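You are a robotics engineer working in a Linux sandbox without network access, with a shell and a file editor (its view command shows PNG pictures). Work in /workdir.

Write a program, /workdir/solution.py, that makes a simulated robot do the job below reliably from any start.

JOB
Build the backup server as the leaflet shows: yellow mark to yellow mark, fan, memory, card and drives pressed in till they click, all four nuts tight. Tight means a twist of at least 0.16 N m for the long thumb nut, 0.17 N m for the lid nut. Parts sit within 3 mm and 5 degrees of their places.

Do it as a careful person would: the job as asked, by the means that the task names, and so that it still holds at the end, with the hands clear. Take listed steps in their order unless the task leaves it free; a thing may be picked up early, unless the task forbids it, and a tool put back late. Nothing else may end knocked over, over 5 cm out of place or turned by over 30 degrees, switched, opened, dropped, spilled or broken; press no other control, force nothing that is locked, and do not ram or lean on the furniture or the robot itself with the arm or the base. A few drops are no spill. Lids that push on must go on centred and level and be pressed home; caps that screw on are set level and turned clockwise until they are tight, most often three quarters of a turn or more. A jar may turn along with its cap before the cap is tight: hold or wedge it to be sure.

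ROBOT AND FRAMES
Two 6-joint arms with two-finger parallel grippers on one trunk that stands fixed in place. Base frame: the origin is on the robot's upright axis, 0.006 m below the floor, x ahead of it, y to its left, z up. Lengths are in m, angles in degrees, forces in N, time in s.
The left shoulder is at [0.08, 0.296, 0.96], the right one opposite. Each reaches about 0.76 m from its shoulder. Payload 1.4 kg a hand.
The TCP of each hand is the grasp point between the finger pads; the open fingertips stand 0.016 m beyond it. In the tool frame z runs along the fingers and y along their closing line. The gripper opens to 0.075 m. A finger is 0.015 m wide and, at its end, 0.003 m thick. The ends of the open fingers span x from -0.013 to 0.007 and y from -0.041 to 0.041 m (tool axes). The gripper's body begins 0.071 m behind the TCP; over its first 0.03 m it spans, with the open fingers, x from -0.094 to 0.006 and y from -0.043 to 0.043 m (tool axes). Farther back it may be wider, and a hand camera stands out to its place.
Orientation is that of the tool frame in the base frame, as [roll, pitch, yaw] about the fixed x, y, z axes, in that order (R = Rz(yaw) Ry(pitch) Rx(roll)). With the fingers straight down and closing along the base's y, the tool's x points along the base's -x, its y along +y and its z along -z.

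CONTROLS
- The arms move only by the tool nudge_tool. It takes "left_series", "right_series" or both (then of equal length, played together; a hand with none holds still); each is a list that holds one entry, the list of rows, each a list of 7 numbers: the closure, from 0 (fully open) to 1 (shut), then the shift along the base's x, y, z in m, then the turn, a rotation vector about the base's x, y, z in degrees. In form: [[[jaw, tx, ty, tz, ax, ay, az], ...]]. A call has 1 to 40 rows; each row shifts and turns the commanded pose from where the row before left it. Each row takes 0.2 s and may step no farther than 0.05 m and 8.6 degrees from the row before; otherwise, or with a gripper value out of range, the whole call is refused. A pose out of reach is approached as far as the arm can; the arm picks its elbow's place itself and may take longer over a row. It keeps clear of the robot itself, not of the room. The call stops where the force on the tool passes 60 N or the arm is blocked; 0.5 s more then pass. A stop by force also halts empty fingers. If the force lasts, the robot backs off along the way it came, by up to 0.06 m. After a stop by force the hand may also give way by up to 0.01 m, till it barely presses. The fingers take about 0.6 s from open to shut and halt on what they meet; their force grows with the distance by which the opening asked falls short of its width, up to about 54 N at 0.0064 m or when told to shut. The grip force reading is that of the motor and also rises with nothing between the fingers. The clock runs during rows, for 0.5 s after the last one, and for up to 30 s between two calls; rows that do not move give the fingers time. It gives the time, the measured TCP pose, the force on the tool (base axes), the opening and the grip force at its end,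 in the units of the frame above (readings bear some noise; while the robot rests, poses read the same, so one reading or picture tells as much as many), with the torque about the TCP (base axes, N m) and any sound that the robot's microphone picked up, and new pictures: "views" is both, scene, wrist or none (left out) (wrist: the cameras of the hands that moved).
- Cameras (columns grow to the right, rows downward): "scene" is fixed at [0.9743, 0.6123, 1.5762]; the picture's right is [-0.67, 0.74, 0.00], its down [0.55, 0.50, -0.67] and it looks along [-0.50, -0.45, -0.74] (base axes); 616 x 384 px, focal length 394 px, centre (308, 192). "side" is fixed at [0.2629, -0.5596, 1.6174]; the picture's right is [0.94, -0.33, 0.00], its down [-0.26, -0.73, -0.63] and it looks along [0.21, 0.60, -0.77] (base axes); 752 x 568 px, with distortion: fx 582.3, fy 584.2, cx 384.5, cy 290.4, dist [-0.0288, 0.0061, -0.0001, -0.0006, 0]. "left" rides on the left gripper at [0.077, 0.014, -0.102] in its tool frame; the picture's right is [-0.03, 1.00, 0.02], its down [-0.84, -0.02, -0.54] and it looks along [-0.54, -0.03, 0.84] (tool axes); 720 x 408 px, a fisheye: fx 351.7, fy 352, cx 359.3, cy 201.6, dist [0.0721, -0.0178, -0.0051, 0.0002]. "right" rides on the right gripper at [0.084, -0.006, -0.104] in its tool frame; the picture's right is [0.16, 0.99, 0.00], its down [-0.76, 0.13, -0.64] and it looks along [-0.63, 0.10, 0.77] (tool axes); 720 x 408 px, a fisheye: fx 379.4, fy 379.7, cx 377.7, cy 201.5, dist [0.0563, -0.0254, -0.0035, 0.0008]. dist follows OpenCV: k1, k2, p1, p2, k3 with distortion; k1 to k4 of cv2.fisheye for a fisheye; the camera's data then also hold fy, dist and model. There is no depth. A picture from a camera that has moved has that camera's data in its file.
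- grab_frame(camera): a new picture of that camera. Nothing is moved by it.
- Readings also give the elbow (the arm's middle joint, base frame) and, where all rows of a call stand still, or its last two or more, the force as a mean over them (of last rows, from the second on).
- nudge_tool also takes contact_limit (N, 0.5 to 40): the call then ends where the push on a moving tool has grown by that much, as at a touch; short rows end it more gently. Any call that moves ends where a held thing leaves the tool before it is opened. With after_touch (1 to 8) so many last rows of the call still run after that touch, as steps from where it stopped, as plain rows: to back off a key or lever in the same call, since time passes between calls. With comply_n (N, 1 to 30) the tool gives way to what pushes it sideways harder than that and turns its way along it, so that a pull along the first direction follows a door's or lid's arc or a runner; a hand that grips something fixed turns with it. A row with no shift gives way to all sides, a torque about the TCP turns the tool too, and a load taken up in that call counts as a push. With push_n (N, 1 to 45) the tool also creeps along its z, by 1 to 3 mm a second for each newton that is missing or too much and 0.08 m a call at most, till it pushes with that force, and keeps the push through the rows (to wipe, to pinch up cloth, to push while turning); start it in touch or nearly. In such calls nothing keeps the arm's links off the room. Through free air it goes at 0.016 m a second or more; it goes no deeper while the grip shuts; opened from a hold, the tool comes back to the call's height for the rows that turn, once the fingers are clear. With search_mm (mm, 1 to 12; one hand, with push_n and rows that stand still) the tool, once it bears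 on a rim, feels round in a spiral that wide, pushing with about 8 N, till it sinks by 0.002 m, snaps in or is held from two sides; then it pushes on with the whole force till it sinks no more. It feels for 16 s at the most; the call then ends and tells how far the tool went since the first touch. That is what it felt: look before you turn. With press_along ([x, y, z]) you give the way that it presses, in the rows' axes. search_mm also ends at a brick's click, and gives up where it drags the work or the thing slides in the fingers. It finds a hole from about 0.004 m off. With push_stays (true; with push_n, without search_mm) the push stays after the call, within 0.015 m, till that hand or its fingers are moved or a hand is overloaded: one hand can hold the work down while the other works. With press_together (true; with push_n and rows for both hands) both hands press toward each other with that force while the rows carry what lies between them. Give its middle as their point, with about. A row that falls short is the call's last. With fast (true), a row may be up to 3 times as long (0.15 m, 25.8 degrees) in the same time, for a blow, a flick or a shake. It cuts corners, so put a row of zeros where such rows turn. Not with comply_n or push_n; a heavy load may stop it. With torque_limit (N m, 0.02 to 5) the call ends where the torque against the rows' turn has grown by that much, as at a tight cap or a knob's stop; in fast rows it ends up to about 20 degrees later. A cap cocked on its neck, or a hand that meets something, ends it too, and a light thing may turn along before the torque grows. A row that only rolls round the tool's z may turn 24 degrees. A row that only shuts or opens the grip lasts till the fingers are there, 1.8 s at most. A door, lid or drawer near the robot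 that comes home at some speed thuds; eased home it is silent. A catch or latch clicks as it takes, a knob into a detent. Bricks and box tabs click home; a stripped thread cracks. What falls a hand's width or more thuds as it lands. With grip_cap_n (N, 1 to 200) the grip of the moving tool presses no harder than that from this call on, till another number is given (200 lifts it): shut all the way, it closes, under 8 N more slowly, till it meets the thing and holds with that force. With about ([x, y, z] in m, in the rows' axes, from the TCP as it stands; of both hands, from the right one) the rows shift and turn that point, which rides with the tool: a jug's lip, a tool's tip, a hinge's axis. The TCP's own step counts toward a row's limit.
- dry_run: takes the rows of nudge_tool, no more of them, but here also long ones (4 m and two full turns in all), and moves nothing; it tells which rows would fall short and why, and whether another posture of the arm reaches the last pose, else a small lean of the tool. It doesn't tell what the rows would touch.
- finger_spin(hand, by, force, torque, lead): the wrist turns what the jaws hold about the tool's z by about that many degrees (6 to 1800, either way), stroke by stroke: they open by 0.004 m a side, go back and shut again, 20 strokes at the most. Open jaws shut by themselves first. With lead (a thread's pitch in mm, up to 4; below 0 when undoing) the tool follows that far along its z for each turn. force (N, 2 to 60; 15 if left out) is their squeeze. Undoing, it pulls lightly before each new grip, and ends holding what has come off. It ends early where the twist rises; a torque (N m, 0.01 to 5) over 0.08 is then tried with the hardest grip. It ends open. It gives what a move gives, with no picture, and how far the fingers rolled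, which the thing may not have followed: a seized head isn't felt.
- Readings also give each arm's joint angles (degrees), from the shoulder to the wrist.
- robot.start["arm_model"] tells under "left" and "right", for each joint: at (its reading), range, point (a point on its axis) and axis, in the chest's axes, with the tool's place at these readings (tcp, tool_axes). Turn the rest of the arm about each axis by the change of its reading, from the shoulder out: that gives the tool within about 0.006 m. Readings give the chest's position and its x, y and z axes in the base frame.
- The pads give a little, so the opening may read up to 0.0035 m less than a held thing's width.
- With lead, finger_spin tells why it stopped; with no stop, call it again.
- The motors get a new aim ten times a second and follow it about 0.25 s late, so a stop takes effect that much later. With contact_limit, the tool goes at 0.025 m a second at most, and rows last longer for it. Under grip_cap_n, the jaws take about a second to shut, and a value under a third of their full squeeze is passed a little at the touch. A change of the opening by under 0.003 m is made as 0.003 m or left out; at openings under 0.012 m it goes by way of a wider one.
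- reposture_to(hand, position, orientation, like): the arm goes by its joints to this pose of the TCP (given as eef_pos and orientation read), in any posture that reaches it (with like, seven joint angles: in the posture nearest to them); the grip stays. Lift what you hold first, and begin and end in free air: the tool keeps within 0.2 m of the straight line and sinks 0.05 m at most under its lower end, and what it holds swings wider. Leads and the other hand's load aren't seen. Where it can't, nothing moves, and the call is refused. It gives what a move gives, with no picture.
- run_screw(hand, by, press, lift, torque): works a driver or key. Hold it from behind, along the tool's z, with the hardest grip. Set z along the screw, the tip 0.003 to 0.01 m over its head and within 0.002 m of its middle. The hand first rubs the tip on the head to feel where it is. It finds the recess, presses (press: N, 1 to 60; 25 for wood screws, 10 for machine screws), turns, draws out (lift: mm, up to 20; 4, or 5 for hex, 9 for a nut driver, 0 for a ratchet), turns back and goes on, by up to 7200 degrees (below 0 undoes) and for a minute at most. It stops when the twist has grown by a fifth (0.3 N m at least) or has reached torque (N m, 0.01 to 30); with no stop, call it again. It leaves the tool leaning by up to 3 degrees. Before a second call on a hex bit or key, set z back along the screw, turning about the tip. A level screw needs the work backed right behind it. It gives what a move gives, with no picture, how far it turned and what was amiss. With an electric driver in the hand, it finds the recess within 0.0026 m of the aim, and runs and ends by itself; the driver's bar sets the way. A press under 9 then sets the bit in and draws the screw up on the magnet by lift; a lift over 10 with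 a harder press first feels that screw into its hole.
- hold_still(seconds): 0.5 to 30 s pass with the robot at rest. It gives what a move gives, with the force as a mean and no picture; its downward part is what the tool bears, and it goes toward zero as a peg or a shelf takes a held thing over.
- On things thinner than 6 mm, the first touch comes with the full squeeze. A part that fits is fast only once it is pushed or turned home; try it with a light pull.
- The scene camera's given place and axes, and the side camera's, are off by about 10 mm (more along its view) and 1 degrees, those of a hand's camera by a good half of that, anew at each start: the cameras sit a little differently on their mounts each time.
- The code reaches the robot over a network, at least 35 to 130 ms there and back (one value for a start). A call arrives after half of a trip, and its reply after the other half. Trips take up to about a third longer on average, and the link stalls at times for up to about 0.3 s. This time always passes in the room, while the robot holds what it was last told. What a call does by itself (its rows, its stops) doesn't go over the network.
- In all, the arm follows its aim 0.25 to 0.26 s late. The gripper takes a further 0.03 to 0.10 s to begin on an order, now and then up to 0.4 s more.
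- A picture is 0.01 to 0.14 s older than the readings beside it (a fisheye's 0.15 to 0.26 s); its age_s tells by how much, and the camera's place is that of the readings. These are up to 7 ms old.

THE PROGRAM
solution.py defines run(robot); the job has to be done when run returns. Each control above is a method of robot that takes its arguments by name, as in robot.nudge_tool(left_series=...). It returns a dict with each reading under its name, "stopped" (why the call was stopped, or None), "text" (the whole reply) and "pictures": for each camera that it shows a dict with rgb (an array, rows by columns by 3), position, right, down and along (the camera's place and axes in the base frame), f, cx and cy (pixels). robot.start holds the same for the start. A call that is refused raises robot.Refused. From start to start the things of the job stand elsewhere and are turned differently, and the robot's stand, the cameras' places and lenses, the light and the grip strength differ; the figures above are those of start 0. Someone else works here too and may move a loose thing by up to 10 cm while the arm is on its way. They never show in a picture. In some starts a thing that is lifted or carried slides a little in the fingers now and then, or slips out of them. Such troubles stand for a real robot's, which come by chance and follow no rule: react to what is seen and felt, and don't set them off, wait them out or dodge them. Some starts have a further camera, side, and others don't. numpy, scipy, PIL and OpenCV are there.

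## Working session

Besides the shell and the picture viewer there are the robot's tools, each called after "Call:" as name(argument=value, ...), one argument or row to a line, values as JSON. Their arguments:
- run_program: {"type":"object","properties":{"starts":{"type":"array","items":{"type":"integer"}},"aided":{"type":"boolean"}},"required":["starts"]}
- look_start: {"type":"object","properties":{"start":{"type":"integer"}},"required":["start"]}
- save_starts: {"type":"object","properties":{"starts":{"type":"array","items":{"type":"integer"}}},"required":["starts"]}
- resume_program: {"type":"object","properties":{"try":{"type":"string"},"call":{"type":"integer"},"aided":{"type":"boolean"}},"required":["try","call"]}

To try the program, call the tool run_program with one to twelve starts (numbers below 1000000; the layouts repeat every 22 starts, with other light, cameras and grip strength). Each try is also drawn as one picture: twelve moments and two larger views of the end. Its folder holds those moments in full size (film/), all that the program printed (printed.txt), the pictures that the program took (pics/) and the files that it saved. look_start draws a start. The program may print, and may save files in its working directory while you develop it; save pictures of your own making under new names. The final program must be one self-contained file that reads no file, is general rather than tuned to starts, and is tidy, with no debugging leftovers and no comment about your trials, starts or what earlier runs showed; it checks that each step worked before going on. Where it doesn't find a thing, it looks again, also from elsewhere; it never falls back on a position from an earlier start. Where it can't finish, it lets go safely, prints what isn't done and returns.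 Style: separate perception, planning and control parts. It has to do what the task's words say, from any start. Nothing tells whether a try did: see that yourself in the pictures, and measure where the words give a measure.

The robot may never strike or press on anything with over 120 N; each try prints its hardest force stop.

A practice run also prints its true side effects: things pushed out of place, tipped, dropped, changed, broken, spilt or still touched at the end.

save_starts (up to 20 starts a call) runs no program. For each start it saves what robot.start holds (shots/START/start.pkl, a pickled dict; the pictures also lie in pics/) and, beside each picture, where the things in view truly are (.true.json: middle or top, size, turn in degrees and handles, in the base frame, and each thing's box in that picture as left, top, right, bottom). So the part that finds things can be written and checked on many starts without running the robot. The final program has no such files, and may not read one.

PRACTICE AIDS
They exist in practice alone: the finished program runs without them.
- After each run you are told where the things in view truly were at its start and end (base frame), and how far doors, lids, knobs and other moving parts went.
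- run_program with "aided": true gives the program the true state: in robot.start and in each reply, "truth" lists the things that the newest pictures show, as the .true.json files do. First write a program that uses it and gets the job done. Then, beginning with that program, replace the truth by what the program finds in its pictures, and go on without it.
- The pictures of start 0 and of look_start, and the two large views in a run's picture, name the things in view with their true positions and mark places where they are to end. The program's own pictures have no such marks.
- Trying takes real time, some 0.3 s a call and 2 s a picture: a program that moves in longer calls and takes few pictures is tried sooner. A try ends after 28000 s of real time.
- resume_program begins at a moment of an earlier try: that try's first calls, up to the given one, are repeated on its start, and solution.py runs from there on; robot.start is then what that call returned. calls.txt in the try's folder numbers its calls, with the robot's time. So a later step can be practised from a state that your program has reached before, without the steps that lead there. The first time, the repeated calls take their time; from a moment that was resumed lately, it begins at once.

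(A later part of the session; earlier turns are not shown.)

```bash
cd /workdir; mkdir -p tools v; cat > tools/crop.py <<'E'
import sys, cv2
# crop.py in out x0 y0 x1 y1 scale
a=sys.argv
im=cv2.imread(a[1]); 
if len(a)>4:
    x0,y0,x1,y1=map(int,a[3:7]); s=float(a[7]); im=im[y0:y1,x0:x1]
else: s=float(a[3])
cv2.imwrite(a[2],cv2.resize(im,None,fx=s,fy=s,interpolation=cv2.INTER_CUBIC))
E
python3 tools/crop.py shots/0/pics/000_side.png v/a.png 230 60 690 450 3
python3 - <<'E'
import json,glob
for s in range(24):
    th={}
    d=json.load(open(f'/workdir/shots/{s}/pics/000_scene.true.json'))
    print('== start',s)
    for t in d['things']:
        if t['name'] in('backup drive','memory module','network card') : 
            continue
        print('  %-18s'%t['name'],t['centre'],t['size'],t['yaw'],t['tilt'],t['foot_top_z'])
E
```

```text
== start 0
  server frame       [0.534, 0.158, 0.797] [0.241, 0.182, 0.102] -67.0 0 [0.746, 0.848]
  processor          [0.404, -0.091, 0.763] [0.035, 0.035, 0.004] -8.0 0 [0.761, 0.765]
  heat sink          [0.432, -0.204, 0.765] [0.1, 0.052, 0.023] -83.0 0 [0.753, 0.776]
  server lid         [0.501, 0.441, 0.768] [0.241, 0.182, 0.028] -170.0 0 [0.754, 0.782]
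  long thumb nut     [0.526, -0.197, 0.773] [0.017, 0.017, 0.039] -53.0 0 [0.753, 0.792]
  long thumb nut     [0.575, -0.182, 0.761] [0.017, 0.017, 0.039] 48.0 88 [0.749, 0.772]
  processor fan      [0.513, -0.304, 0.753] [0.046, 0.046, 0.014] -70.0 0 [0.746, 0.76]
  lid nut            [0.32, 0.5, 0.762] [0.02, 0.02, 0.016] 78.0 0 [0.754, 0.77]
  lid nut            [0.393, 0.066, 0.754] [0.02, 0.02, 0.016] -33.0 0 [0.746, 0.762]
  lid board          [0.482, 0.43, 0.75] [0.222, 0.31, 0.008] -81.0 0 [0.746, 0.754]
  server parts board [0.52, -0.132, 0.759] [0.222, 0.278, 0.026] -74.0 0 [0.746, 0.772]
== start 1
  server frame       [0.588, -0.006, 0.797] [0.252, 0.19, 0.107] -92.0 0 [0.744, 0.851]
  processor          [0.389, -0.2, 0.762] [0.036, 0.036, 0.004] 1.0 0 [0.76, 0.764]
  heat sink          [0.347, -0.371, 0.764] [0.105, 0.054, 0.024] 48.0 0 [0.752, 0.776]
  server lid         [0.602, 0.328, 0.767] [0.252, 0.19, 0.029] 7.0 0 [0.752, 0.781]
  long thumb nut     [0.436, -0.343, 0.76] [0.017, 0.017, 0.041] 90.0 88 [0.748, 0.772]
  long thumb nut     [0.502, -0.36, 0.772] [0.017, 0.017, 0.041] 170.0 0 [0.752, 0.793]
  processor fan      [0.557, -0.444, 0.751] [0.049, 0.049, 0.015] -6.0 0 [0.744, 0.759]
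  lid nut            [0.444, 0.083, 0.752] [0.021, 0.021, 0.016] 144.0 0 [0.744, 0.761]
  lid nut            [0.407, 0.41, 0.752] [0.021, 0.021, 0.016] 84.0 0 [0.744, 0.761]
  server parts board [0.486, -0.286, 0.758] [0.233, 0.291, 0.027] -92.0 0 [0.744, 0.771]
  lid board          [0.552, 0.277, 0.748] [0.23, 0.34, 0.008] -91.0 0 [0.744, 0.752]
== start 2
  server frame       [0.589, -0.066, 0.797] [0.276, 0.208, 0.117] 138.0 0 [0.738, 0.855]
  processor          [0.362, -0.146, 0.758] [0.04, 0.04, 0.005] 169.0 0 [0.755, 0.76]
  heat sink          [0.29, -0.097, 0.752] [0.114, 0.059, 0.026] -136.0 0 [0.738, 0.765]
  server lid         [0.748, 0.166, 0.763] [0.276, 0.208, 0.032] 142.0 0 [0.747, 0.779]
  long thumb nut     [0.334, -0.32, 0.756] [0.019, 0.019, 0.045] 5.0 88 [0.742, 0.769]
  long thumb nut     [0.359, -0.363, 0.756] [0.019, 0.019, 0.045] -12.0 88 [0.742, 0.769]
  processor fan      [0.533, -0.461, 0.746] [0.053, 0.053, 0.016] -43.0 0 [0.738, 0.754]
  lid nut            [0.491, 0.145, 0.747] [0.023, 0.023, 0.018] -94.0 0 [0.738, 0.756]
  lid nut            [0.388, -0.01, 0.747] [0.023, 0.023, 0.018] -91.0 0 [0.738, 0.756]
  server parts board [0.396, -0.286, 0.753] [0.254, 0.318, 0.03] -128.0 0 [0.738, 0.768]
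== start 3
  server frame       [0.543, 0.057, 0.794] [0.244, 0.184, 0.103] -68.0 0 [0.742, 0.845]
  processor          [0.402, -0.137, 0.759] [0.035, 0.035, 0.004] -172.0 0 [0.757, 0.761]
  heat sink          [0.375, -0.3, 0.761] [0.101, 0.053, 0.023] 79.0 0 [0.75, 0.773]
  server lid         [0.527, 0.359, 0.764] [0.244, 0.184, 0.028] -171.0 0 [0.75, 0.778]
  long thumb nut     [0.445, -0.3, 0.769] [0.017, 0.017, 0.039] 126.0 0 [0.75, 0.789]
  long thumb nut     [0.538, -0.285, 0.757] [0.017, 0.017, 0.039] -115.0 88 [0.745, 0.769]
  processor fan      [0.654, -0.374, 0.749] [0.047, 0.047, 0.014] -71.0 0 [0.742, 0.756]
  lid nut            [0.305, 0.348, 0.75] [0.021, 0.021, 0.016] -91.0 0 [0.742, 0.758]
  lid nut            [0.32, 0.152, 0.75] [0.021, 0.021, 0.016] 14.0 0 [0.742, 0.758]
  lid board          [0.502, 0.346, 0.746] [0.217, 0.297, 0.008] -84.0 0 [0.742, 0.75]
  server parts board [0.502, -0.218, 0.755] [0.225, 0.282, 0.026] -91.0 0 [0.742, 0.768]
== start 4
  server frame       [0.558, 0.068, 0.803] [0.261, 0.197, 0.11] -71.0 0 [0.748, 0.858]
  processor          [0.445, -0.148, 0.766] [0.038, 0.038, 0.005] 151.0 0 [0.764, 0.768]
  heat sink          [0.489, -0.395, 0.76] [0.108, 0.056, 0.025] 175.0 0 [0.748, 0.773]
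  server lid         [0.483, 0.402, 0.771] [0.261, 0.197, 0.03] 34.0 0 [0.756, 0.786]
  long thumb nut     [0.5, -0.33, 0.777] [0.018, 0.018, 0.042] -113.0 0 [0.756, 0.798]
  long thumb nut     [0.594, -0.317, 0.764] [0.018, 0.018, 0.042] 1.0 88 [0.751, 0.777]
  processor fan      [0.427, -0.28, 0.763] [0.05, 0.05, 0.015] 129.0 0 [0.756, 0.771]
  lid nut            [0.384, 0.122, 0.756] [0.022, 0.022, 0.017] -165.0 0 [0.748, 0.765]
  lid nut            [0.339, 0.068, 0.756] [0.022, 0.022, 0.017] 5.0 0 [0.748, 0.765]
  lid board          [0.498, 0.358, 0.752] [0.226, 0.309, 0.008] -78.0 0 [0.748, 0.756]
  server parts board [0.547, -0.23, 0.762] [0.241, 0.301, 0.028] -94.0 0 [0.748, 0.776]
== start 5
  server frame       [0.523, 0.132, 0.797] [0.264, 0.199, 0.112] -19.0 0 [0.741, 0.852]
  processor          [0.414, -0.086, 0.759] [0.038, 0.038, 0.005] 139.0 0 [0.757, 0.762]
  heat sink          [0.707, -0.268, 0.753] [0.11, 0.057, 0.025] 61.0 0 [0.741, 0.766]
  server lid         [0.574, 0.38, 0.765] [0.264, 0.199, 0.03] 165.0 0 [0.749, 0.78]
  long thumb nut     [0.448, -0.247, 0.757] [0.018, 0.018, 0.043] -2.0 88 [0.744, 0.77]
  long thumb nut     [0.546, -0.275, 0.757] [0.018, 0.018, 0.043] -8.0 88 [0.744, 0.77]
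  processor fan      [0.612, -0.321, 0.757] [0.051, 0.051, 0.015] 11.0 0 [0.749, 0.764]
  lid nut            [0.358, 0.297, 0.749] [0.022, 0.022, 0.017] -99.0 0 [0.741, 0.758]
  lid nut            [0.357, 0.247, 0.749] [0.022, 0.022, 0.017] -160.0 0 [0.741, 0.758]
  server parts board [0.508, -0.184, 0.755] [0.244, 0.304, 0.028] -101.0 0 [0.741, 0.769]
  lid board          [0.554, 0.376, 0.745] [0.223, 0.305, 0.009] -107.0 0 [0.741, 0.749]
== start 6
  server frame       [0.431, 0.157, 0.79] [0.253, 0.191, 0.107] -9.0 0 [0.736, 0.844]
  processor          [0.361, -0.078, 0.754] [0.037, 0.037, 0.004] -8.0 0 [0.752, 0.756]
  heat sink          [0.272, -0.198, 0.754] [0.105, 0.055, 0.024] -60.0 7 [0.735, 0.772]
  server lid         [0.521, 0.471, 0.76] [0.253, 0.191, 0.029] -176.0 0 [0.745, 0.774]
  long thumb nut     [0.395, -0.26, 0.765] [0.018, 0.018, 0.041] 125.0 0 [0.744, 0.785]
  long thumb nut     [0.446, -0.247, 0.752] [0.018, 0.018, 0.041] 5.0 88 [0.74, 0.765]
  processor fan      [0.644, -0.195, 0.744] [0.049, 0.049, 0.015] -125.0 0 [0.736, 0.751]
  lid nut            [0.367, 0.499, 0.753] [0.021, 0.021, 0.017] 29.0 0 [0.745, 0.762]
  lid nut            [0.305, 0.39, 0.745] [0.021, 0.021, 0.017] -35.0 0 [0.737, 0.753]
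  lid board          [0.506, 0.417, 0.741] [0.213, 0.298, 0.009] -87.0 0 [0.736, 0.745]
  server parts board [0.449, -0.169, 0.75] [0.234, 0.292, 0.027] -100.0 0 [0.736, 0.764]
== start 7
  server frame       [0.571, -0.03, 0.795] [0.275, 0.207, 0.116] -96.0 0 [0.736, 0.853]
  processor          [0.372, -0.258, 0.756] [0.04, 0.04, 0.005] 4.0 0 [0.753, 0.758]
  heat sink          [0.349, -0.419, 0.758] [0.114, 0.059, 0.026] -61.0 0 [0.745, 0.771]
  server lid         [0.547, 0.249, 0.76] [0.275, 0.207, 0.032] 161.0 0 [0.744, 0.776]
  long thumb nut     [0.541, -0.416, 0.753] [0.019, 0.019, 0.044] 103.0 88 [0.74, 0.767]
  long thumb nut     [0.499, -0.418, 0.753] [0.019, 0.019, 0.044] 149.0 88 [0.74, 0.767]
  processor fan      [0.654, -0.47, 0.751] [0.053, 0.053, 0.016] -108.0 16 [0.736, 0.766]
  lid nut            [0.336, 0.304, 0.745] [0.023, 0.023, 0.018] 49.0 0 [0.736, 0.754]
  lid nut            [0.382, 0.01, 0.745] [0.023, 0.023, 0.018] -136.0 0 [0.736, 0.754]
  lid board          [0.513, 0.264, 0.74] [0.225, 0.296, 0.008] -102.0 0 [0.736, 0.744]
  server parts board [0.485, -0.345, 0.751] [0.254, 0.317, 0.03] -89.0 0 [0.736, 0.766]
== start 8
  server frame       [0.573, 0.031, 0.788] [0.27, 0.203, 0.114] 92.0 0 [0.731, 0.845]
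  processor          [0.413, -0.171, 0.75] [0.039, 0.039, 0.005] -29.0 0 [0.747, 0.752]
  heat sink          [0.36, -0.387, 0.749] [0.112, 0.058, 0.026] -160.0 9 [0.729, 0.77]
  server lid         [0.515, 0.296, 0.755] [0.27, 0.203, 0.031] -178.0 0 [0.739, 0.77]
  long thumb nut     [0.441, -0.352, 0.761] [0.019, 0.019, 0.044] -92.0 0 [0.739, 0.783]
  long thumb nut     [0.528, -0.323, 0.761] [0.019, 0.019, 0.044] 12.0 0 [0.739, 0.783]
  processor fan      [0.403, -0.258, 0.747] [0.052, 0.052, 0.016] -73.0 0 [0.739, 0.755]
  lid nut            [0.409, 0.101, 0.74] [0.023, 0.023, 0.018] -36.0 0 [0.731, 0.748]
  lid nut            [0.423, -0.062, 0.74] [0.023, 0.023, 0.018] 116.0 0 [0.731, 0.748]
  lid board          [0.498, 0.3, 0.735] [0.21, 0.308, 0.009] -90.0 0 [0.731, 0.739]
  server parts board [0.51, -0.262, 0.745] [0.249, 0.311, 0.029] -97.0 0 [0.731, 0.76]
== start 9
  server frame       [0.552, -0.025, 0.792] [0.241, 0.182, 0.102] 95.0 0 [0.741, 0.843]
  processor          [0.395, -0.219, 0.758] [0.035, 0.035, 0.004] 26.0 0 [0.756, 0.76]
  heat sink          [0.407, -0.396, 0.76] [0.1, 0.052, 0.023] 74.0 0 [0.749, 0.772]
  server lid         [0.53, 0.28, 0.763] [0.241, 0.182, 0.028] -7.0 0 [0.749, 0.777]
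  long thumb nut     [0.481, -0.359, 0.768] [0.017, 0.017, 0.039] -72.0 0 [0.749, 0.788]
  long thumb nut     [0.515, -0.378, 0.768] [0.017, 0.017, 0.039] -165.0 0 [0.749, 0.788]
  processor fan      [0.587, -0.453, 0.748] [0.046, 0.046, 0.014] 73.0 0 [0.741, 0.755]
  lid nut            [0.458, 0.119, 0.749] [0.02, 0.02, 0.016] -180.0 0 [0.741, 0.757]
  lid nut            [0.411, 0.13, 0.749] [0.02, 0.02, 0.016] -82.0 0 [0.741, 0.757]
  server parts board [0.503, -0.286, 0.754] [0.222, 0.278, 0.026] -83.0 0 [0.741, 0.767]
  lid board          [0.517, 0.28, 0.745] [0.208, 0.31, 0.008] -96.0 0 [0.741, 0.749]
== start 10
  server frame       [0.525, 0.059, 0.805] [0.265, 0.199, 0.112] 24.0 0 [0.75, 0.861]
  processor          [0.427, -0.144, 0.768] [0.038, 0.038, 0.005] -6.0 0 [0.766, 0.77]
  heat sink          [0.4, -0.249, 0.77] [0.11, 0.057, 0.025] 50.0 0 [0.758, 0.783]
  server lid         [0.561, 0.344, 0.772] [0.265, 0.199, 0.031] -178.0 0 [0.757, 0.788]
  long thumb nut     [0.525, -0.31, 0.766] [0.018, 0.018, 0.043] 84.0 88 [0.753, 0.779]
  long thumb nut     [0.565, -0.297, 0.766] [0.018, 0.018, 0.043] 85.0 88 [0.753, 0.779]
  processor fan      [0.608, -0.374, 0.757] [0.051, 0.051, 0.015] -2.0 0 [0.75, 0.765]
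  lid nut            [0.336, 0.146, 0.758] [0.022, 0.022, 0.017] 72.0 0 [0.749, 0.767]
  lid nut            [0.393, 0.371, 0.766] [0.022, 0.022, 0.017] 21.0 0 [0.757, 0.774]
  lid board          [0.537, 0.344, 0.753] [0.217, 0.314, 0.007] -88.0 0 [0.749, 0.757]
  server parts board [0.535, -0.223, 0.764] [0.244, 0.305, 0.028] -91.0 0 [0.749, 0.778]
== start 11
  server frame       [0.539, -0.005, 0.801] [0.247, 0.186, 0.104] -84.0 0 [0.749, 0.853]
  processor          [0.417, -0.193, 0.766] [0.036, 0.036, 0.004] -7.0 0 [0.764, 0.768]
  heat sink          [0.557, -0.435, 0.76] [0.102, 0.053, 0.024] 180.0 0 [0.749, 0.772]
  server lid         [0.559, 0.246, 0.771] [0.247, 0.186, 0.028] -173.0 0 [0.756, 0.785]
  long thumb nut     [0.458, -0.366, 0.776] [0.017, 0.017, 0.04] -62.0 0 [0.756, 0.796]
  long thumb nut     [0.542, -0.348, 0.776] [0.017, 0.017, 0.04] -150.0 0 [0.756, 0.796]
  processor fan      [0.41, -0.434, 0.756] [0.047, 0.047, 0.014] -93.0 0 [0.749, 0.763]
  lid nut            [0.357, 0.135, 0.757] [0.021, 0.021, 0.016] 153.0 0 [0.749, 0.765]
  lid nut            [0.365, 0.268, 0.757] [0.021, 0.021, 0.016] -61.0 0 [0.749, 0.765]
  lid board          [0.546, 0.259, 0.752] [0.219, 0.295, 0.008] -82.0 0 [0.749, 0.756]
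  server parts board [0.514, -0.273, 0.762] [0.228, 0.285, 0.027] -93.0 0 [0.749, 0.775]
== start 12
  server frame       [0.427, 0.16, 0.792] [0.261, 0.197, 0.11] 169.0 0 [0.736, 0.847]
  processor          [0.317, -0.071, 0.755] [0.038, 0.038, 0.005] 160.0 0 [0.752, 0.757]
  heat sink          [0.302, -0.233, 0.757] [0.108, 0.056, 0.025] 69.0 0 [0.744, 0.77]
  server lid         [0.482, 0.429, 0.76] [0.261, 0.197, 0.03] 164.0 0 [0.745, 0.775]
  long thumb nut     [0.404, -0.216, 0.766] [0.018, 0.018, 0.042] -107.0 0 [0.744, 0.787]
  long thumb nut     [0.479, -0.204, 0.766] [0.018, 0.018, 0.042] -121.0 0 [0.744, 0.787]
  processor fan      [0.406, -0.255, 0.752] [0.05, 0.05, 0.015] 156.0 0 [0.744, 0.759]
  lid nut            [0.305, 0.558, 0.747] [0.022, 0.022, 0.017] 71.0 85 [0.732, 0.762]
  lid nut            [0.264, 0.159, 0.745] [0.022, 0.022, 0.017] 80.0 0 [0.736, 0.753]
  lid board          [0.459, 0.436, 0.741] [0.208, 0.324, 0.009] -106.0 0 [0.736, 0.745]
  server parts board [0.436, -0.136, 0.75] [0.241, 0.301, 0.028] -80.0 0 [0.736, 0.765]
== start 13
  server frame       [0.526, -0.003, 0.786] [0.262, 0.197, 0.111] -85.0 0 [0.731, 0.841]
  processor          [0.381, -0.213, 0.749] [0.038, 0.038, 0.005] 157.0 0 [0.747, 0.751]
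  heat sink          [0.328, -0.385, 0.751] [0.109, 0.056, 0.025] 9.0 0 [0.739, 0.764]
  server lid         [0.524, 0.299, 0.753] [0.262, 0.197, 0.03] 178.0 0 [0.738, 0.769]
  long thumb nut     [0.429, -0.366, 0.76] [0.018, 0.018, 0.042] 173.0 0 [0.739, 0.781]
  long thumb nut     [0.527, -0.373, 0.747] [0.018, 0.018, 0.042] 103.0 88 [0.734, 0.76]
  processor fan      [0.744, -0.259, 0.738] [0.05, 0.05, 0.015] -76.0 0 [0.731, 0.746]
  lid nut            [0.39, 0.065, 0.739] [0.022, 0.022, 0.017] 129.0 0 [0.731, 0.748]
  lid nut            [0.29, 0.276, 0.739] [0.022, 0.022, 0.017] -2.0 0 [0.731, 0.748]
  lid board          [0.499, 0.3, 0.734] [0.218, 0.336, 0.008] -92.0 0 [0.731, 0.738]
  server parts board [0.476, -0.305, 0.745] [0.241, 0.302, 0.028] -95.0 0 [0.731, 0.759]
== start 14
  server frame       [0.51, -0.17, 0.797] [0.253, 0.191, 0.107] 135.0 0 [0.743, 0.85]
  processor          [0.333, -0.232, 0.761] [0.036, 0.036, 0.004] -50.0 0 [0.759, 0.763]
  heat sink          [0.226, -0.497, 0.756] [0.105, 0.054, 0.024] 142.0 0 [0.743, 0.768]
  server lid         [0.736, 0.051, 0.766] [0.253, 0.191, 0.029] 139.0 0 [0.751, 0.78]
  long thumb nut     [0.254, -0.376, 0.759] [0.018, 0.018, 0.041] 129.0 88 [0.747, 0.771]
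  long thumb nut     [0.306, -0.431, 0.772] [0.018, 0.018, 0.041] 160.0 0 [0.751, 0.792]
  processor fan      [0.561, -0.554, 0.751] [0.049, 0.049, 0.015] -31.0 0 [0.743, 0.758]
  lid nut            [0.5, 0.017, 0.752] [0.021, 0.021, 0.017] 81.0 0 [0.743, 0.76]
  lid nut            [0.791, 0.221, 0.752] [0.021, 0.021, 0.017] -4.0 0 [0.743, 0.76]
  server parts board [0.336, -0.364, 0.757] [0.233, 0.292, 0.027] -140.0 0 [0.743, 0.771]
== start 15
  server frame       [0.533, 0.004, 0.797] [0.248, 0.187, 0.105] -84.0 0 [0.745, 0.85]
  processor          [0.4, -0.238, 0.762] [0.036, 0.036, 0.004] -153.0 0 [0.76, 0.764]
  heat sink          [0.353, -0.378, 0.763] [0.103, 0.053, 0.024] 172.0 7 [0.744, 0.781]
  server lid         [0.494, 0.282, 0.768] [0.248, 0.187, 0.029] -169.0 0 [0.753, 0.782]
  long thumb nut     [0.462, -0.373, 0.772] [0.017, 0.017, 0.04] -149.0 0 [0.752, 0.793]
  long thumb nut     [0.542, -0.378, 0.772] [0.017, 0.017, 0.04] -95.0 0 [0.752, 0.793]
  processor fan      [0.52, -0.452, 0.756] [0.048, 0.048, 0.014] -134.0 7 [0.745, 0.768]
  lid nut            [0.342, 0.081, 0.753] [0.021, 0.021, 0.016] 162.0 0 [0.745, 0.761]
  lid nut            [0.318, 0.31, 0.762] [0.021, 0.021, 0.016] -98.0 0 [0.753, 0.77]
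  lid board          [0.464, 0.271, 0.749] [0.22, 0.308, 0.009] -82.0 0 [0.745, 0.753]
  server parts board [0.507, -0.31, 0.758] [0.229, 0.287, 0.027] -86.0 0 [0.745, 0.772]
== start 16
  server frame       [0.574, 0.027, 0.801] [0.27, 0.203, 0.114] 9.0 0 [0.744, 0.858]
  processor          [0.406, -0.177, 0.763] [0.039, 0.039, 0.005] -169.0 0 [0.761, 0.765]
  heat sink          [0.363, -0.112, 0.763] [0.112, 0.058, 0.026] -98.0 6 [0.744, 0.782]
  server lid         [0.602, 0.301, 0.768] [0.27, 0.203, 0.031] -168.0 0 [0.753, 0.784]
  long thumb nut     [0.443, -0.366, 0.774] [0.019, 0.019, 0.044] -4.0 0 [0.752, 0.796]
  long thumb nut     [0.542, -0.334, 0.774] [0.019, 0.019, 0.044] 179.0 0 [0.752, 0.796]
  processor fan      [0.363, -0.364, 0.76] [0.052, 0.052, 0.016] 168.0 0 [0.752, 0.768]
  lid nut            [0.394, 0.104, 0.753] [0.023, 0.023, 0.018] -108.0 0 [0.744, 0.762]
  lid nut            [0.369, 0.041, 0.753] [0.023, 0.023, 0.018] 164.0 0 [0.744, 0.762]
  lid board          [0.596, 0.303, 0.748] [0.228, 0.341, 0.009] -85.0 0 [0.744, 0.753]
  server parts board [0.511, -0.268, 0.759] [0.249, 0.311, 0.029] -94.0 0 [0.744, 0.773]
== start 17
  server frame       [0.602, -0.07, 0.803] [0.265, 0.2, 0.112] -86.0 0 [0.747, 0.859]
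  processor          [0.379, -0.307, 0.766] [0.038, 0.038, 0.005] 21.0 0 [0.763, 0.768]
  heat sink          [0.368, -0.392, 0.768] [0.11, 0.057, 0.025] 139.0 0 [0.755, 0.781]
  server lid         [0.58, 0.237, 0.771] [0.265, 0.2, 0.031] -165.0 0 [0.755, 0.786]
  long thumb nut     [0.483, -0.453, 0.764] [0.018, 0.018, 0.043] 14.0 88 [0.751, 0.777]
  long thumb nut     [0.535, -0.447, 0.764] [0.018, 0.018, 0.043] 36.0 88 [0.751, 0.777]
  processor fan      [0.681, -0.455, 0.759] [0.051, 0.051, 0.015] -108.0 8 [0.747, 0.772]
  lid nut            [0.402, 0.23, 0.764] [0.022, 0.022, 0.017] -165.0 0 [0.755, 0.773]
  lid nut            [0.368, -0.084, 0.756] [0.022, 0.022, 0.017] -82.0 0 [0.747, 0.765]
  server parts board [0.496, -0.383, 0.761] [0.244, 0.305, 0.029] -86.0 0 [0.747, 0.776]
  lid board          [0.557, 0.219, 0.751] [0.227, 0.333, 0.008] -74.0 0 [0.747, 0.755]
== start 18
  server frame       [0.539, 0.019, 0.79] [0.249, 0.188, 0.105] -78.0 0 [0.737, 0.843]
  processor          [0.42, -0.206, 0.755] [0.036, 0.036, 0.004] -5.0 0 [0.753, 0.757]
  heat sink          [0.401, -0.357, 0.757] [0.103, 0.054, 0.024] 14.0 0 [0.745, 0.769]
  server lid         [0.566, 0.339, 0.759] [0.249, 0.188, 0.029] 176.0 0 [0.745, 0.774]
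  long thumb nut     [0.518, -0.37, 0.753] [0.017, 0.017, 0.04] 44.0 88 [0.741, 0.765]
  long thumb nut     [0.55, -0.387, 0.753] [0.017, 0.017, 0.04] 120.0 88 [0.741, 0.765]
  processor fan      [0.349, -0.159, 0.744] [0.048, 0.048, 0.014] -144.0 0 [0.737, 0.752]
  lid nut            [0.375, 0.116, 0.745] [0.021, 0.021, 0.016] -53.0 0 [0.737, 0.754]
  lid nut            [0.345, 0.058, 0.745] [0.021, 0.021, 0.016] 138.0 0 [0.737, 0.754]
  server parts board [0.517, -0.288, 0.751] [0.23, 0.287, 0.027] -95.0 0 [0.737, 0.764]
  lid board          [0.531, 0.33, 0.741] [0.219, 0.327, 0.008] -93.0 0 [0.737, 0.745]
== start 19
  server frame       [0.609, -0.051, 0.793] [0.271, 0.204, 0.114] 99.0 0 [0.735, 0.85]
  processor          [0.462, -0.245, 0.754] [0.039, 0.039, 0.005] -169.0 0 [0.752, 0.757]
  heat sink          [0.414, -0.395, 0.757] [0.112, 0.058, 0.026] 43.0 0 [0.744, 0.77]
  server lid         [0.522, 0.265, 0.76] [0.271, 0.204, 0.031] 101.0 0 [0.744, 0.775]
  long thumb nut     [0.534, -0.425, 0.752] [0.019, 0.019, 0.044] -12.0 88 [0.739, 0.765]
  long thumb nut     [0.565, -0.432, 0.766] [0.019, 0.019, 0.044] 101.0 0 [0.744, 0.787]
  processor fan      [0.518, -0.518, 0.743] [0.052, 0.052, 0.016] 160.0 0 [0.735, 0.751]
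  lid nut            [0.419, -0.014, 0.744] [0.023, 0.023, 0.018] 153.0 0 [0.735, 0.753]
  lid nut            [0.409, 0.075, 0.744] [0.023, 0.023, 0.018] -168.0 0 [0.735, 0.753]
  lid board          [0.563, 0.229, 0.74] [0.204, 0.295, 0.009] -71.0 0 [0.735, 0.744]
  server parts board [0.556, -0.348, 0.75] [0.25, 0.312, 0.029] -99.0 0 [0.735, 0.765]
== start 20
  server frame       [0.505, 0.168, 0.789] [0.276, 0.208, 0.117] 179.0 0 [0.731, 0.848]
  processor          [0.362, -0.042, 0.75] [0.04, 0.04, 0.005] -175.0 0 [0.748, 0.753]
  heat sink          [0.339, -0.181, 0.753] [0.115, 0.059, 0.027] 84.0 0 [0.739, 0.766]
  server lid         [0.542, 0.441, 0.754] [0.276, 0.208, 0.032] 171.0 0 [0.738, 0.77]
  long thumb nut     [0.452, -0.235, 0.762] [0.019, 0.019, 0.045] 49.0 0 [0.739, 0.784]
  long thumb nut     [0.529, -0.21, 0.748] [0.019, 0.019, 0.045] 160.0 88 [0.735, 0.761]
  processor fan      [0.738, -0.194, 0.739] [0.053, 0.053, 0.016] -155.0 0 [0.731, 0.747]
  lid nut            [0.392, 0.469, 0.747] [0.023, 0.023, 0.018] 21.0 0 [0.738, 0.756]
  lid nut            [0.359, 0.417, 0.747] [0.023, 0.023, 0.018] 14.0 0 [0.738, 0.756]
  lid board          [0.518, 0.445, 0.735] [0.214, 0.329, 0.008] -99.0 0 [0.731, 0.738]
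  server parts board [0.48, -0.117, 0.746] [0.255, 0.318, 0.03] -85.0 0 [0.731, 0.761]
== start 21
  server frame       [0.55, 0.069, 0.797] [0.274, 0.206, 0.116] -93.0 0 [0.739, 0.854]
  processor          [0.391, -0.128, 0.758] [0.039, 0.039, 0.005] 10.0 0 [0.756, 0.76]
  heat sink          [0.354, 0.027, 0.752] [0.114, 0.059, 0.026] -98.0 0 [0.739, 0.765]
  server lid         [0.559, 0.341, 0.762] [0.274, 0.206, 0.032] 174.0 0 [0.747, 0.778]
  long thumb nut     [0.483, -0.297, 0.756] [0.019, 0.019, 0.044] 48.0 88 [0.743, 0.769]
  long thumb nut     [0.534, -0.293, 0.756] [0.019, 0.019, 0.044] 39.0 88 [0.743, 0.769]
  processor fan      [0.51, -0.398, 0.747] [0.053, 0.053, 0.016] -76.0 0 [0.739, 0.754]
  lid nut            [0.517, 0.49, 0.748] [0.023, 0.023, 0.018] -114.0 0 [0.739, 0.757]
  lid nut            [0.397, 0.126, 0.748] [0.023, 0.023, 0.018] -102.0 0 [0.739, 0.757]
  lid board          [0.534, 0.344, 0.743] [0.209, 0.336, 0.008] -96.0 0 [0.739, 0.747]
  server parts board [0.494, -0.215, 0.753] [0.253, 0.316, 0.029] -93.0 0 [0.739, 0.768]
== start 22
  server frame       [0.534, 0.158, 0.797] [0.241, 0.182, 0.102] -67.0 0 [0.746, 0.848]
  processor          [0.404, -0.091, 0.763] [0.035, 0.035, 0.004] -8.0 0 [0.761, 0.765]
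  heat sink          [0.432, -0.204, 0.765] [0.1, 0.052, 0.023] -83.0 0 [0.753, 0.776]
  server lid         [0.501, 0.441, 0.768] [0.241, 0.182, 0.028] -170.0 0 [0.754, 0.782]
  long thumb nut     [0.526, -0.197, 0.773] [0.017, 0.017, 0.039] -53.0 0 [0.753, 0.792]
  long thumb nut     [0.575, -0.182, 0.761] [0.017, 0.017, 0.039] 48.0 88 [0.749, 0.772]
  processor fan      [0.513, -0.304, 0.753] [0.046, 0.046, 0.014] -70.0 0 [0.746, 0.76]
  lid nut            [0.32, 0.5, 0.762] [0.02, 0.02, 0.016] 78.0 0 [0.754, 0.77]
  lid nut            [0.393, 0.066, 0.754] [0.02, 0.02, 0.016] -33.0 0 [0.746, 0.762]
  lid board          [0.482, 0.43, 0.75] [0.222, 0.31, 0.008] -81.0 0 [0.746, 0.754]
  server parts board [0.52, -0.132, 0.759] [0.222, 0.278, 0.026] -74.0 0 [0.746, 0.772]
== start 23
  server frame       [0.588, -0.006, 0.797] [0.252, 0.19, 0.107] -92.0 0 [0.744, 0.851]
  processor          [0.389, -0.2, 0.762] [0.036, 0.036, 0.004] 1.0 0 [0.76, 0.764]
  heat sink          [0.347, -0.371, 0.764] [0.105, 0.054, 0.024] 48.0 0 [0.752, 0.776]
  server lid         [0.602, 0.328, 0.767] [0.252, 0.19, 0.029] 7.0 0 [0.752, 0.781]
  long thumb nut     [0.436, -0.343, 0.76] [0.017, 0.017, 0.041] 90.0 88 [0.748, 0.772]
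  long thumb nut     [0.502, -0.36, 0.772] [0.017, 0.017, 0.041] 170.0 0 [0.752, 0.793]
  processor fan      [0.557, -0.444, 0.751] [0.049, 0.049, 0.015] -6.0 0 [0.744, 0.759]
  lid nut            [0.444, 0.083, 0.752] [0.021, 0.021, 0.016] 144.0 0 [0.744, 0.761]
  lid nut            [0.407, 0.41, 0.752] [0.021, 0.021, 0.016] 84.0 0 [0.744, 0.761]
  server parts board [0.486, -0.286, 0.758] [0.233, 0.291, 0.027] -92.0 0 [0.744, 0.771]
  lid board          [0.552, 0.277, 0.748] [0.23, 0.34, 0.008] -91.0 0 [0.744, 0.752]
```

View /workdir/v/a.png

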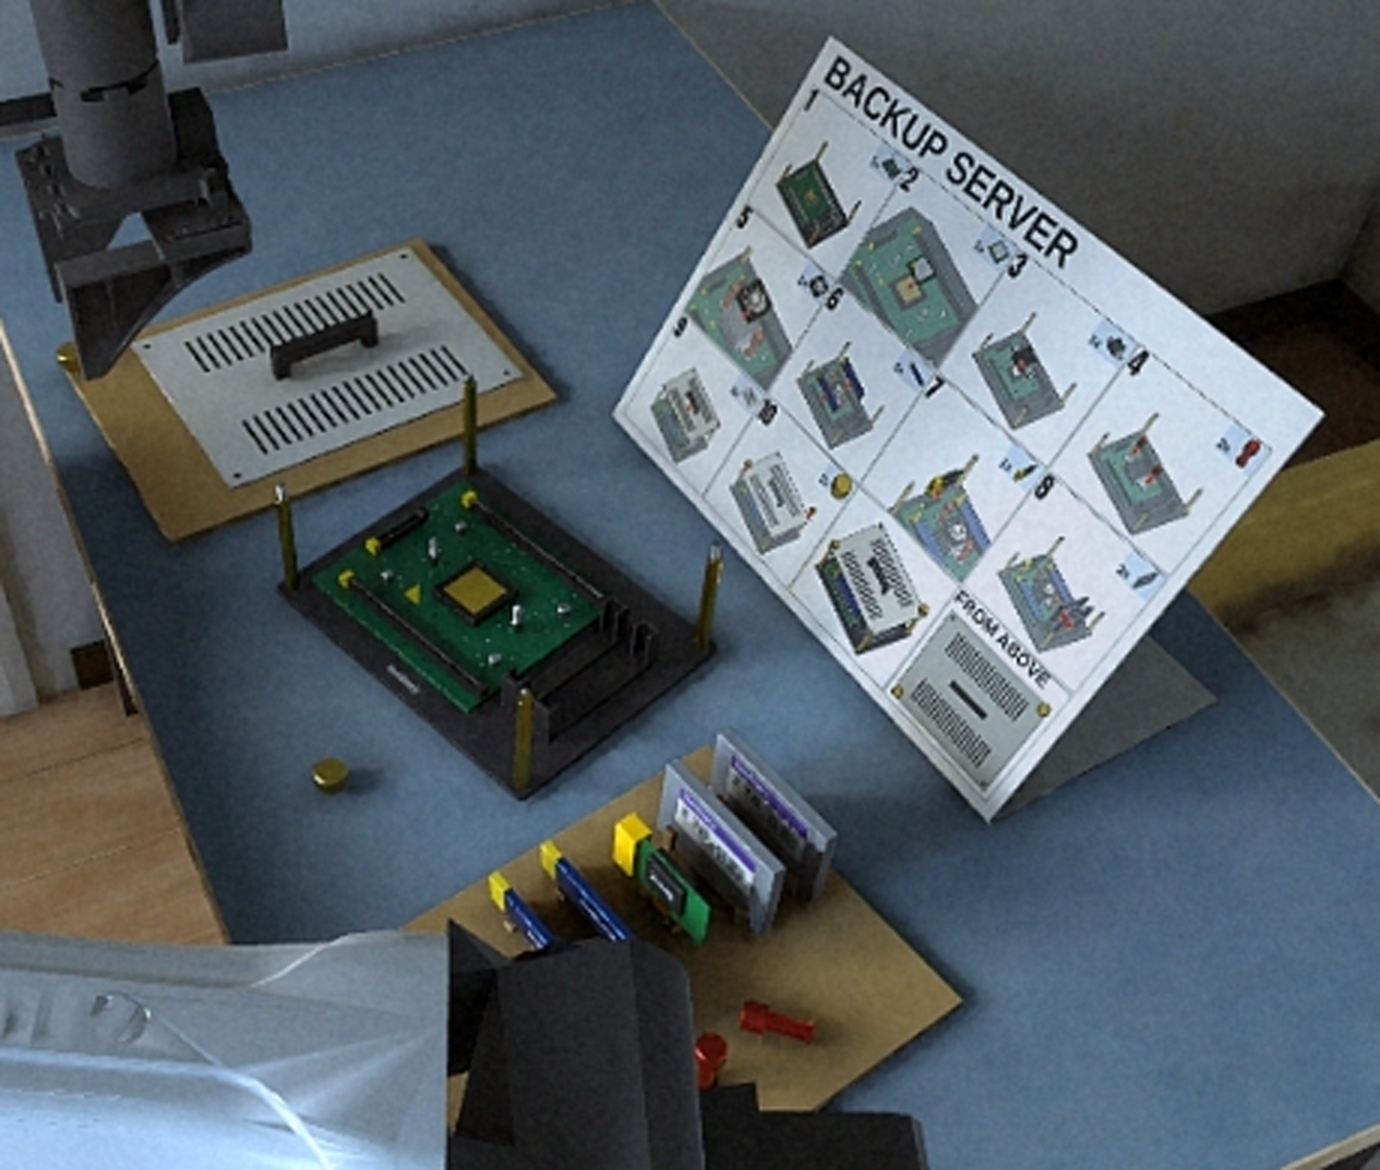

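```bash
cd /workdir; cat > tools/mont.py <<'E'
import sys, cv2, numpy as np
# mont.py out cols scale files...
a=sys.argv; cols=int(a[2]); s=float(a[3]); ims=[]
for f in a[4:]:
    im=cv2.imread(f)
    im=cv2.resize(im,None,fx=s,fy=s,interpolation=cv2.INTER_AREA if s<1 else cv2.INTER_CUBIC)
    cv2.putText(im,'/'.join(f.split('/')[-3:]).replace('/pics','').replace('.png',''),(3,12),0,0.4,(0,255,255),1)
    ims.append(im)
h=max(i.shape[0] for i in ims); w=max(i.shape[1] for i in ims)
rows=(len(ims)+cols-1)//cols
o=np.zeros((rows*h,cols*w,3),np.uint8)
for k,i in enumerate(ims): o[k//cols*h:k//cols*h+i.shape[0],k%cols*w:k%cols*w+i.shape[1]]=i
cv2.imwrite(a[1],o)
E
python3 tools/mont.py v/a.png 3 1 shots/{1,2,5,6,7,12,14,16,19}/pics/000_scene.png; ls shots/*/pics/000_side.png | wc -l; python3 - <<'E'
import pickle,numpy as np
np.set_printoptions(precision=3,suppress=True,linewidth=200)
from scipy.spatial.transform import Rotation as R
for s in range(0,24,2):
    d=pickle.load(open(f'/workdir/shots/{s}/start.pkl','rb'))
    P=d['pictures']
    print(s,'scene',P['scene']['position'],P['scene']['rgb'].shape,P['scene']['f'],P['scene'].get('model'),'side',P['side']['position'],P['side']['rgb'].shape,P['side']['f'], d['left_eef_pos'],d['right_eef_pos'])
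    for h in('left','right'):
        Rt=R.from_euler('xyz',d[h+'_orientation'],degrees=True).as_matrix(); p=P[h]
        print('    ',h,Rt.T@(p['position']-d[h+'_eef_pos']),Rt.T@p['right'],Rt.T@p['along'],p['f'],p['rgb'].shape,p.get('model'))
E
```

```text
24
0 scene [0.974 0.612 1.576] (384, 616, 3) 393.7 None side [ 0.263 -0.56   1.617] (568, 752, 3) 582.3 [0.3126, 0.2388, 1.0026] [0.2995, -0.3982, 1.0005]
     left [ 0.077  0.015 -0.103] [-0.036  0.999  0.017] [-0.541 -0.034  0.841] 351.7 (408, 720, 3) fisheye
     right [ 0.083 -0.007 -0.104] [0.162 0.987 0.002] [-0.629  0.102  0.771] 379.4 (408, 720, 3) fisheye
2 scene [0.496 0.667 1.464] (384, 616, 3) 456.1 None side [ 0.867 -0.68   1.463] (568, 752, 3) 621.4 [0.2697, 0.0451, 0.9616] [0.3219, -0.2294, 1.0194]
     left [ 0.074  0.014 -0.1  ] [-0.116  0.989 -0.089] [-0.669 -0.011  0.743] 380.4 (408, 720, 3) fisheye
     right [ 0.083 -0.01  -0.101] [ 0.099  0.995 -0.021] [-0.596  0.076  0.799] 342.7 (408, 720, 3) fisheye
4 scene [1.175 0.048 1.642] (384, 616, 3) 527.5 None side [-0.289 -1.667  2.19 ] (568, 752, 3) 758.1 [0.3037, 0.137, 1.0139] [0.2729, -0.4507, 1.0121]
     left [ 0.079  0.01  -0.104] [-0.017  1.     0.004] [-0.644 -0.013  0.765] 387.3 (408, 720, 3) fisheye
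     right [ 0.086 -0.008 -0.1  ] [0.21  0.977 0.022] [-0.623  0.117  0.773] 389.9 (408, 720, 3) fisheye
6 scene [ 1.137 -0.314  1.513] (384, 616, 3) 470.2 None side [-1.022 -1.017  2.234] (568, 752, 3) 788.9 [0.3331, 0.2529, 0.9995] [0.3028, -0.3907, 0.9979]
     left [ 0.081  0.013 -0.104] [-0.089  0.995  0.048] [-0.597 -0.092  0.797] 387.9 (408, 720, 3) fisheye
     right [ 0.081 -0.012 -0.1  ] [0.013 1.    0.017] [-0.651 -0.004  0.759] 389.9 (408, 720, 3) fisheye
8 scene [ 0.697 -1.135  1.542] (384, 616, 3) 527.5 None side [-0.516 -1.584  2.149] (568, 752, 3) 765.7 [0.3176, 0.0989, 0.9535] [0.2621, -0.4665, 1.0243]
     left [ 0.077  0.011 -0.1  ] [-0.157  0.986 -0.061] [-0.581 -0.043  0.813] 374.4 (408, 720, 3) fisheye
     right [ 0.082 -0.011 -0.101] [ 0.08   0.996 -0.042] [-0.542  0.078  0.837] 356.1 (408, 720, 3) fisheye
10 scene [ 0.055 -0.728  1.931] (384, 616, 3) 503.6 None side [ 0.862 -0.518  1.664] (568, 752, 3) 608.4 [0.3026, 0.139, 1.0011] [0.2667, -0.4616, 0.971]
     left [ 0.085  0.013 -0.103] [-0.204  0.979 -0.011] [-0.592 -0.115  0.797] 371.6 (408, 720, 3) fisheye
     right [ 0.082 -0.01  -0.1  ] [0.148 0.986 0.077] [-0.641  0.037  0.766] 365.3 (408, 720, 3) fisheye
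12 scene [ 0.817 -0.361  1.675] (384, 616, 3) 527.5 None side [-0.018 -0.289  1.675] (568, 752, 3) 642.7 [0.304, 0.305, 0.958] [0.3049, -0.381, 0.9552]
     left [ 0.081  0.009 -0.102] [-0.072  0.995  0.066] [-0.615 -0.096  0.782] 365.5 (408, 720, 3) fisheye
     right [ 0.084 -0.005 -0.102] [ 0.073  0.993 -0.089] [-0.549  0.115  0.828] 367.6 (408, 720, 3) fisheye
14 scene [ 1.195 -0.447  1.458] (384, 616, 3) 479.5 None side [0.5   0.645 1.521] (568, 752, 3) 625.3 [0.3061, 0.3018, 1.0061] [0.2855, -0.2713, 1.0065]
     left [ 0.082  0.007 -0.1  ] [-0.159  0.987  0.   ] [-0.589 -0.095  0.803] 402.6 (408, 720, 3) fisheye
     right [ 0.077 -0.012 -0.101] [0.085 0.994 0.068] [-0.625  0.     0.781] 357.0 (408, 720, 3) fisheye
16 scene [ 0.523 -0.723  1.635] (384, 616, 3) 442.8 None side [ 0.222 -0.089  1.893] (568, 752, 3) 577.3 [0.3102, 0.1193, 0.9666] [0.2548, -0.4729, 0.9931]
     left [ 0.078  0.005 -0.101] [-0.009  1.     0.018] [-0.663 -0.019  0.749] 397.9 (408, 720, 3) fisheye
     right [ 0.082 -0.01  -0.1  ] [0.054 0.997 0.047] [-0.564 -0.008  0.826] 387.2 (408, 720, 3) fisheye
18 scene [ 0.659 -0.713  1.578] (384, 616, 3) 430.8 None side [-0.342 -0.681  1.807] (568, 752, 3) 781.1 [0.293, 0.1606, 1.0249] [0.2661, -0.4544, 0.9978]
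     left [ 0.083  0.006 -0.103] [-0.043  0.999 -0.   ] [-0.547 -0.023  0.837] 363.3 (408, 720, 3) fisheye
     right [ 0.083 -0.006 -0.099] [ 0.107  0.994 -0.035] [-0.572  0.09   0.815] 373.6 (408, 720, 3) fisheye
20 scene [1.244 0.033 1.547] (384, 616, 3) 511.7 None side [ 0.221 -0.571  1.56 ] (568, 752, 3) 773.4 [0.3454, 0.3137, 0.9533] [0.3016, -0.3967, 0.9507]
     left [ 0.083  0.014 -0.101] [-0.084  0.993  0.088] [-0.628 -0.121  0.769] 355.3 (408, 720, 3) fisheye
     right [ 0.08  -0.004 -0.099] [0.171 0.985 0.036] [-0.652  0.086  0.754] 391.4 (408, 720, 3) fisheye
22 scene [0.924 0.5   1.688] (384, 616, 3) 385.2 None side [ 0.254 -0.472  1.688] (568, 752, 3) 738.2 [0.3396, 0.2444, 1.0031] [0.2999, -0.3984, 0.9999]
     left [ 0.08   0.011 -0.105] [-0.105  0.991  0.081] [-0.619 -0.129  0.775] 361.4 (408, 720, 3) fisheye
     right [ 0.081 -0.005 -0.105] [0.181 0.982 0.046] [-0.65   0.084  0.755] 371.8 (408, 720, 3) fisheye
```

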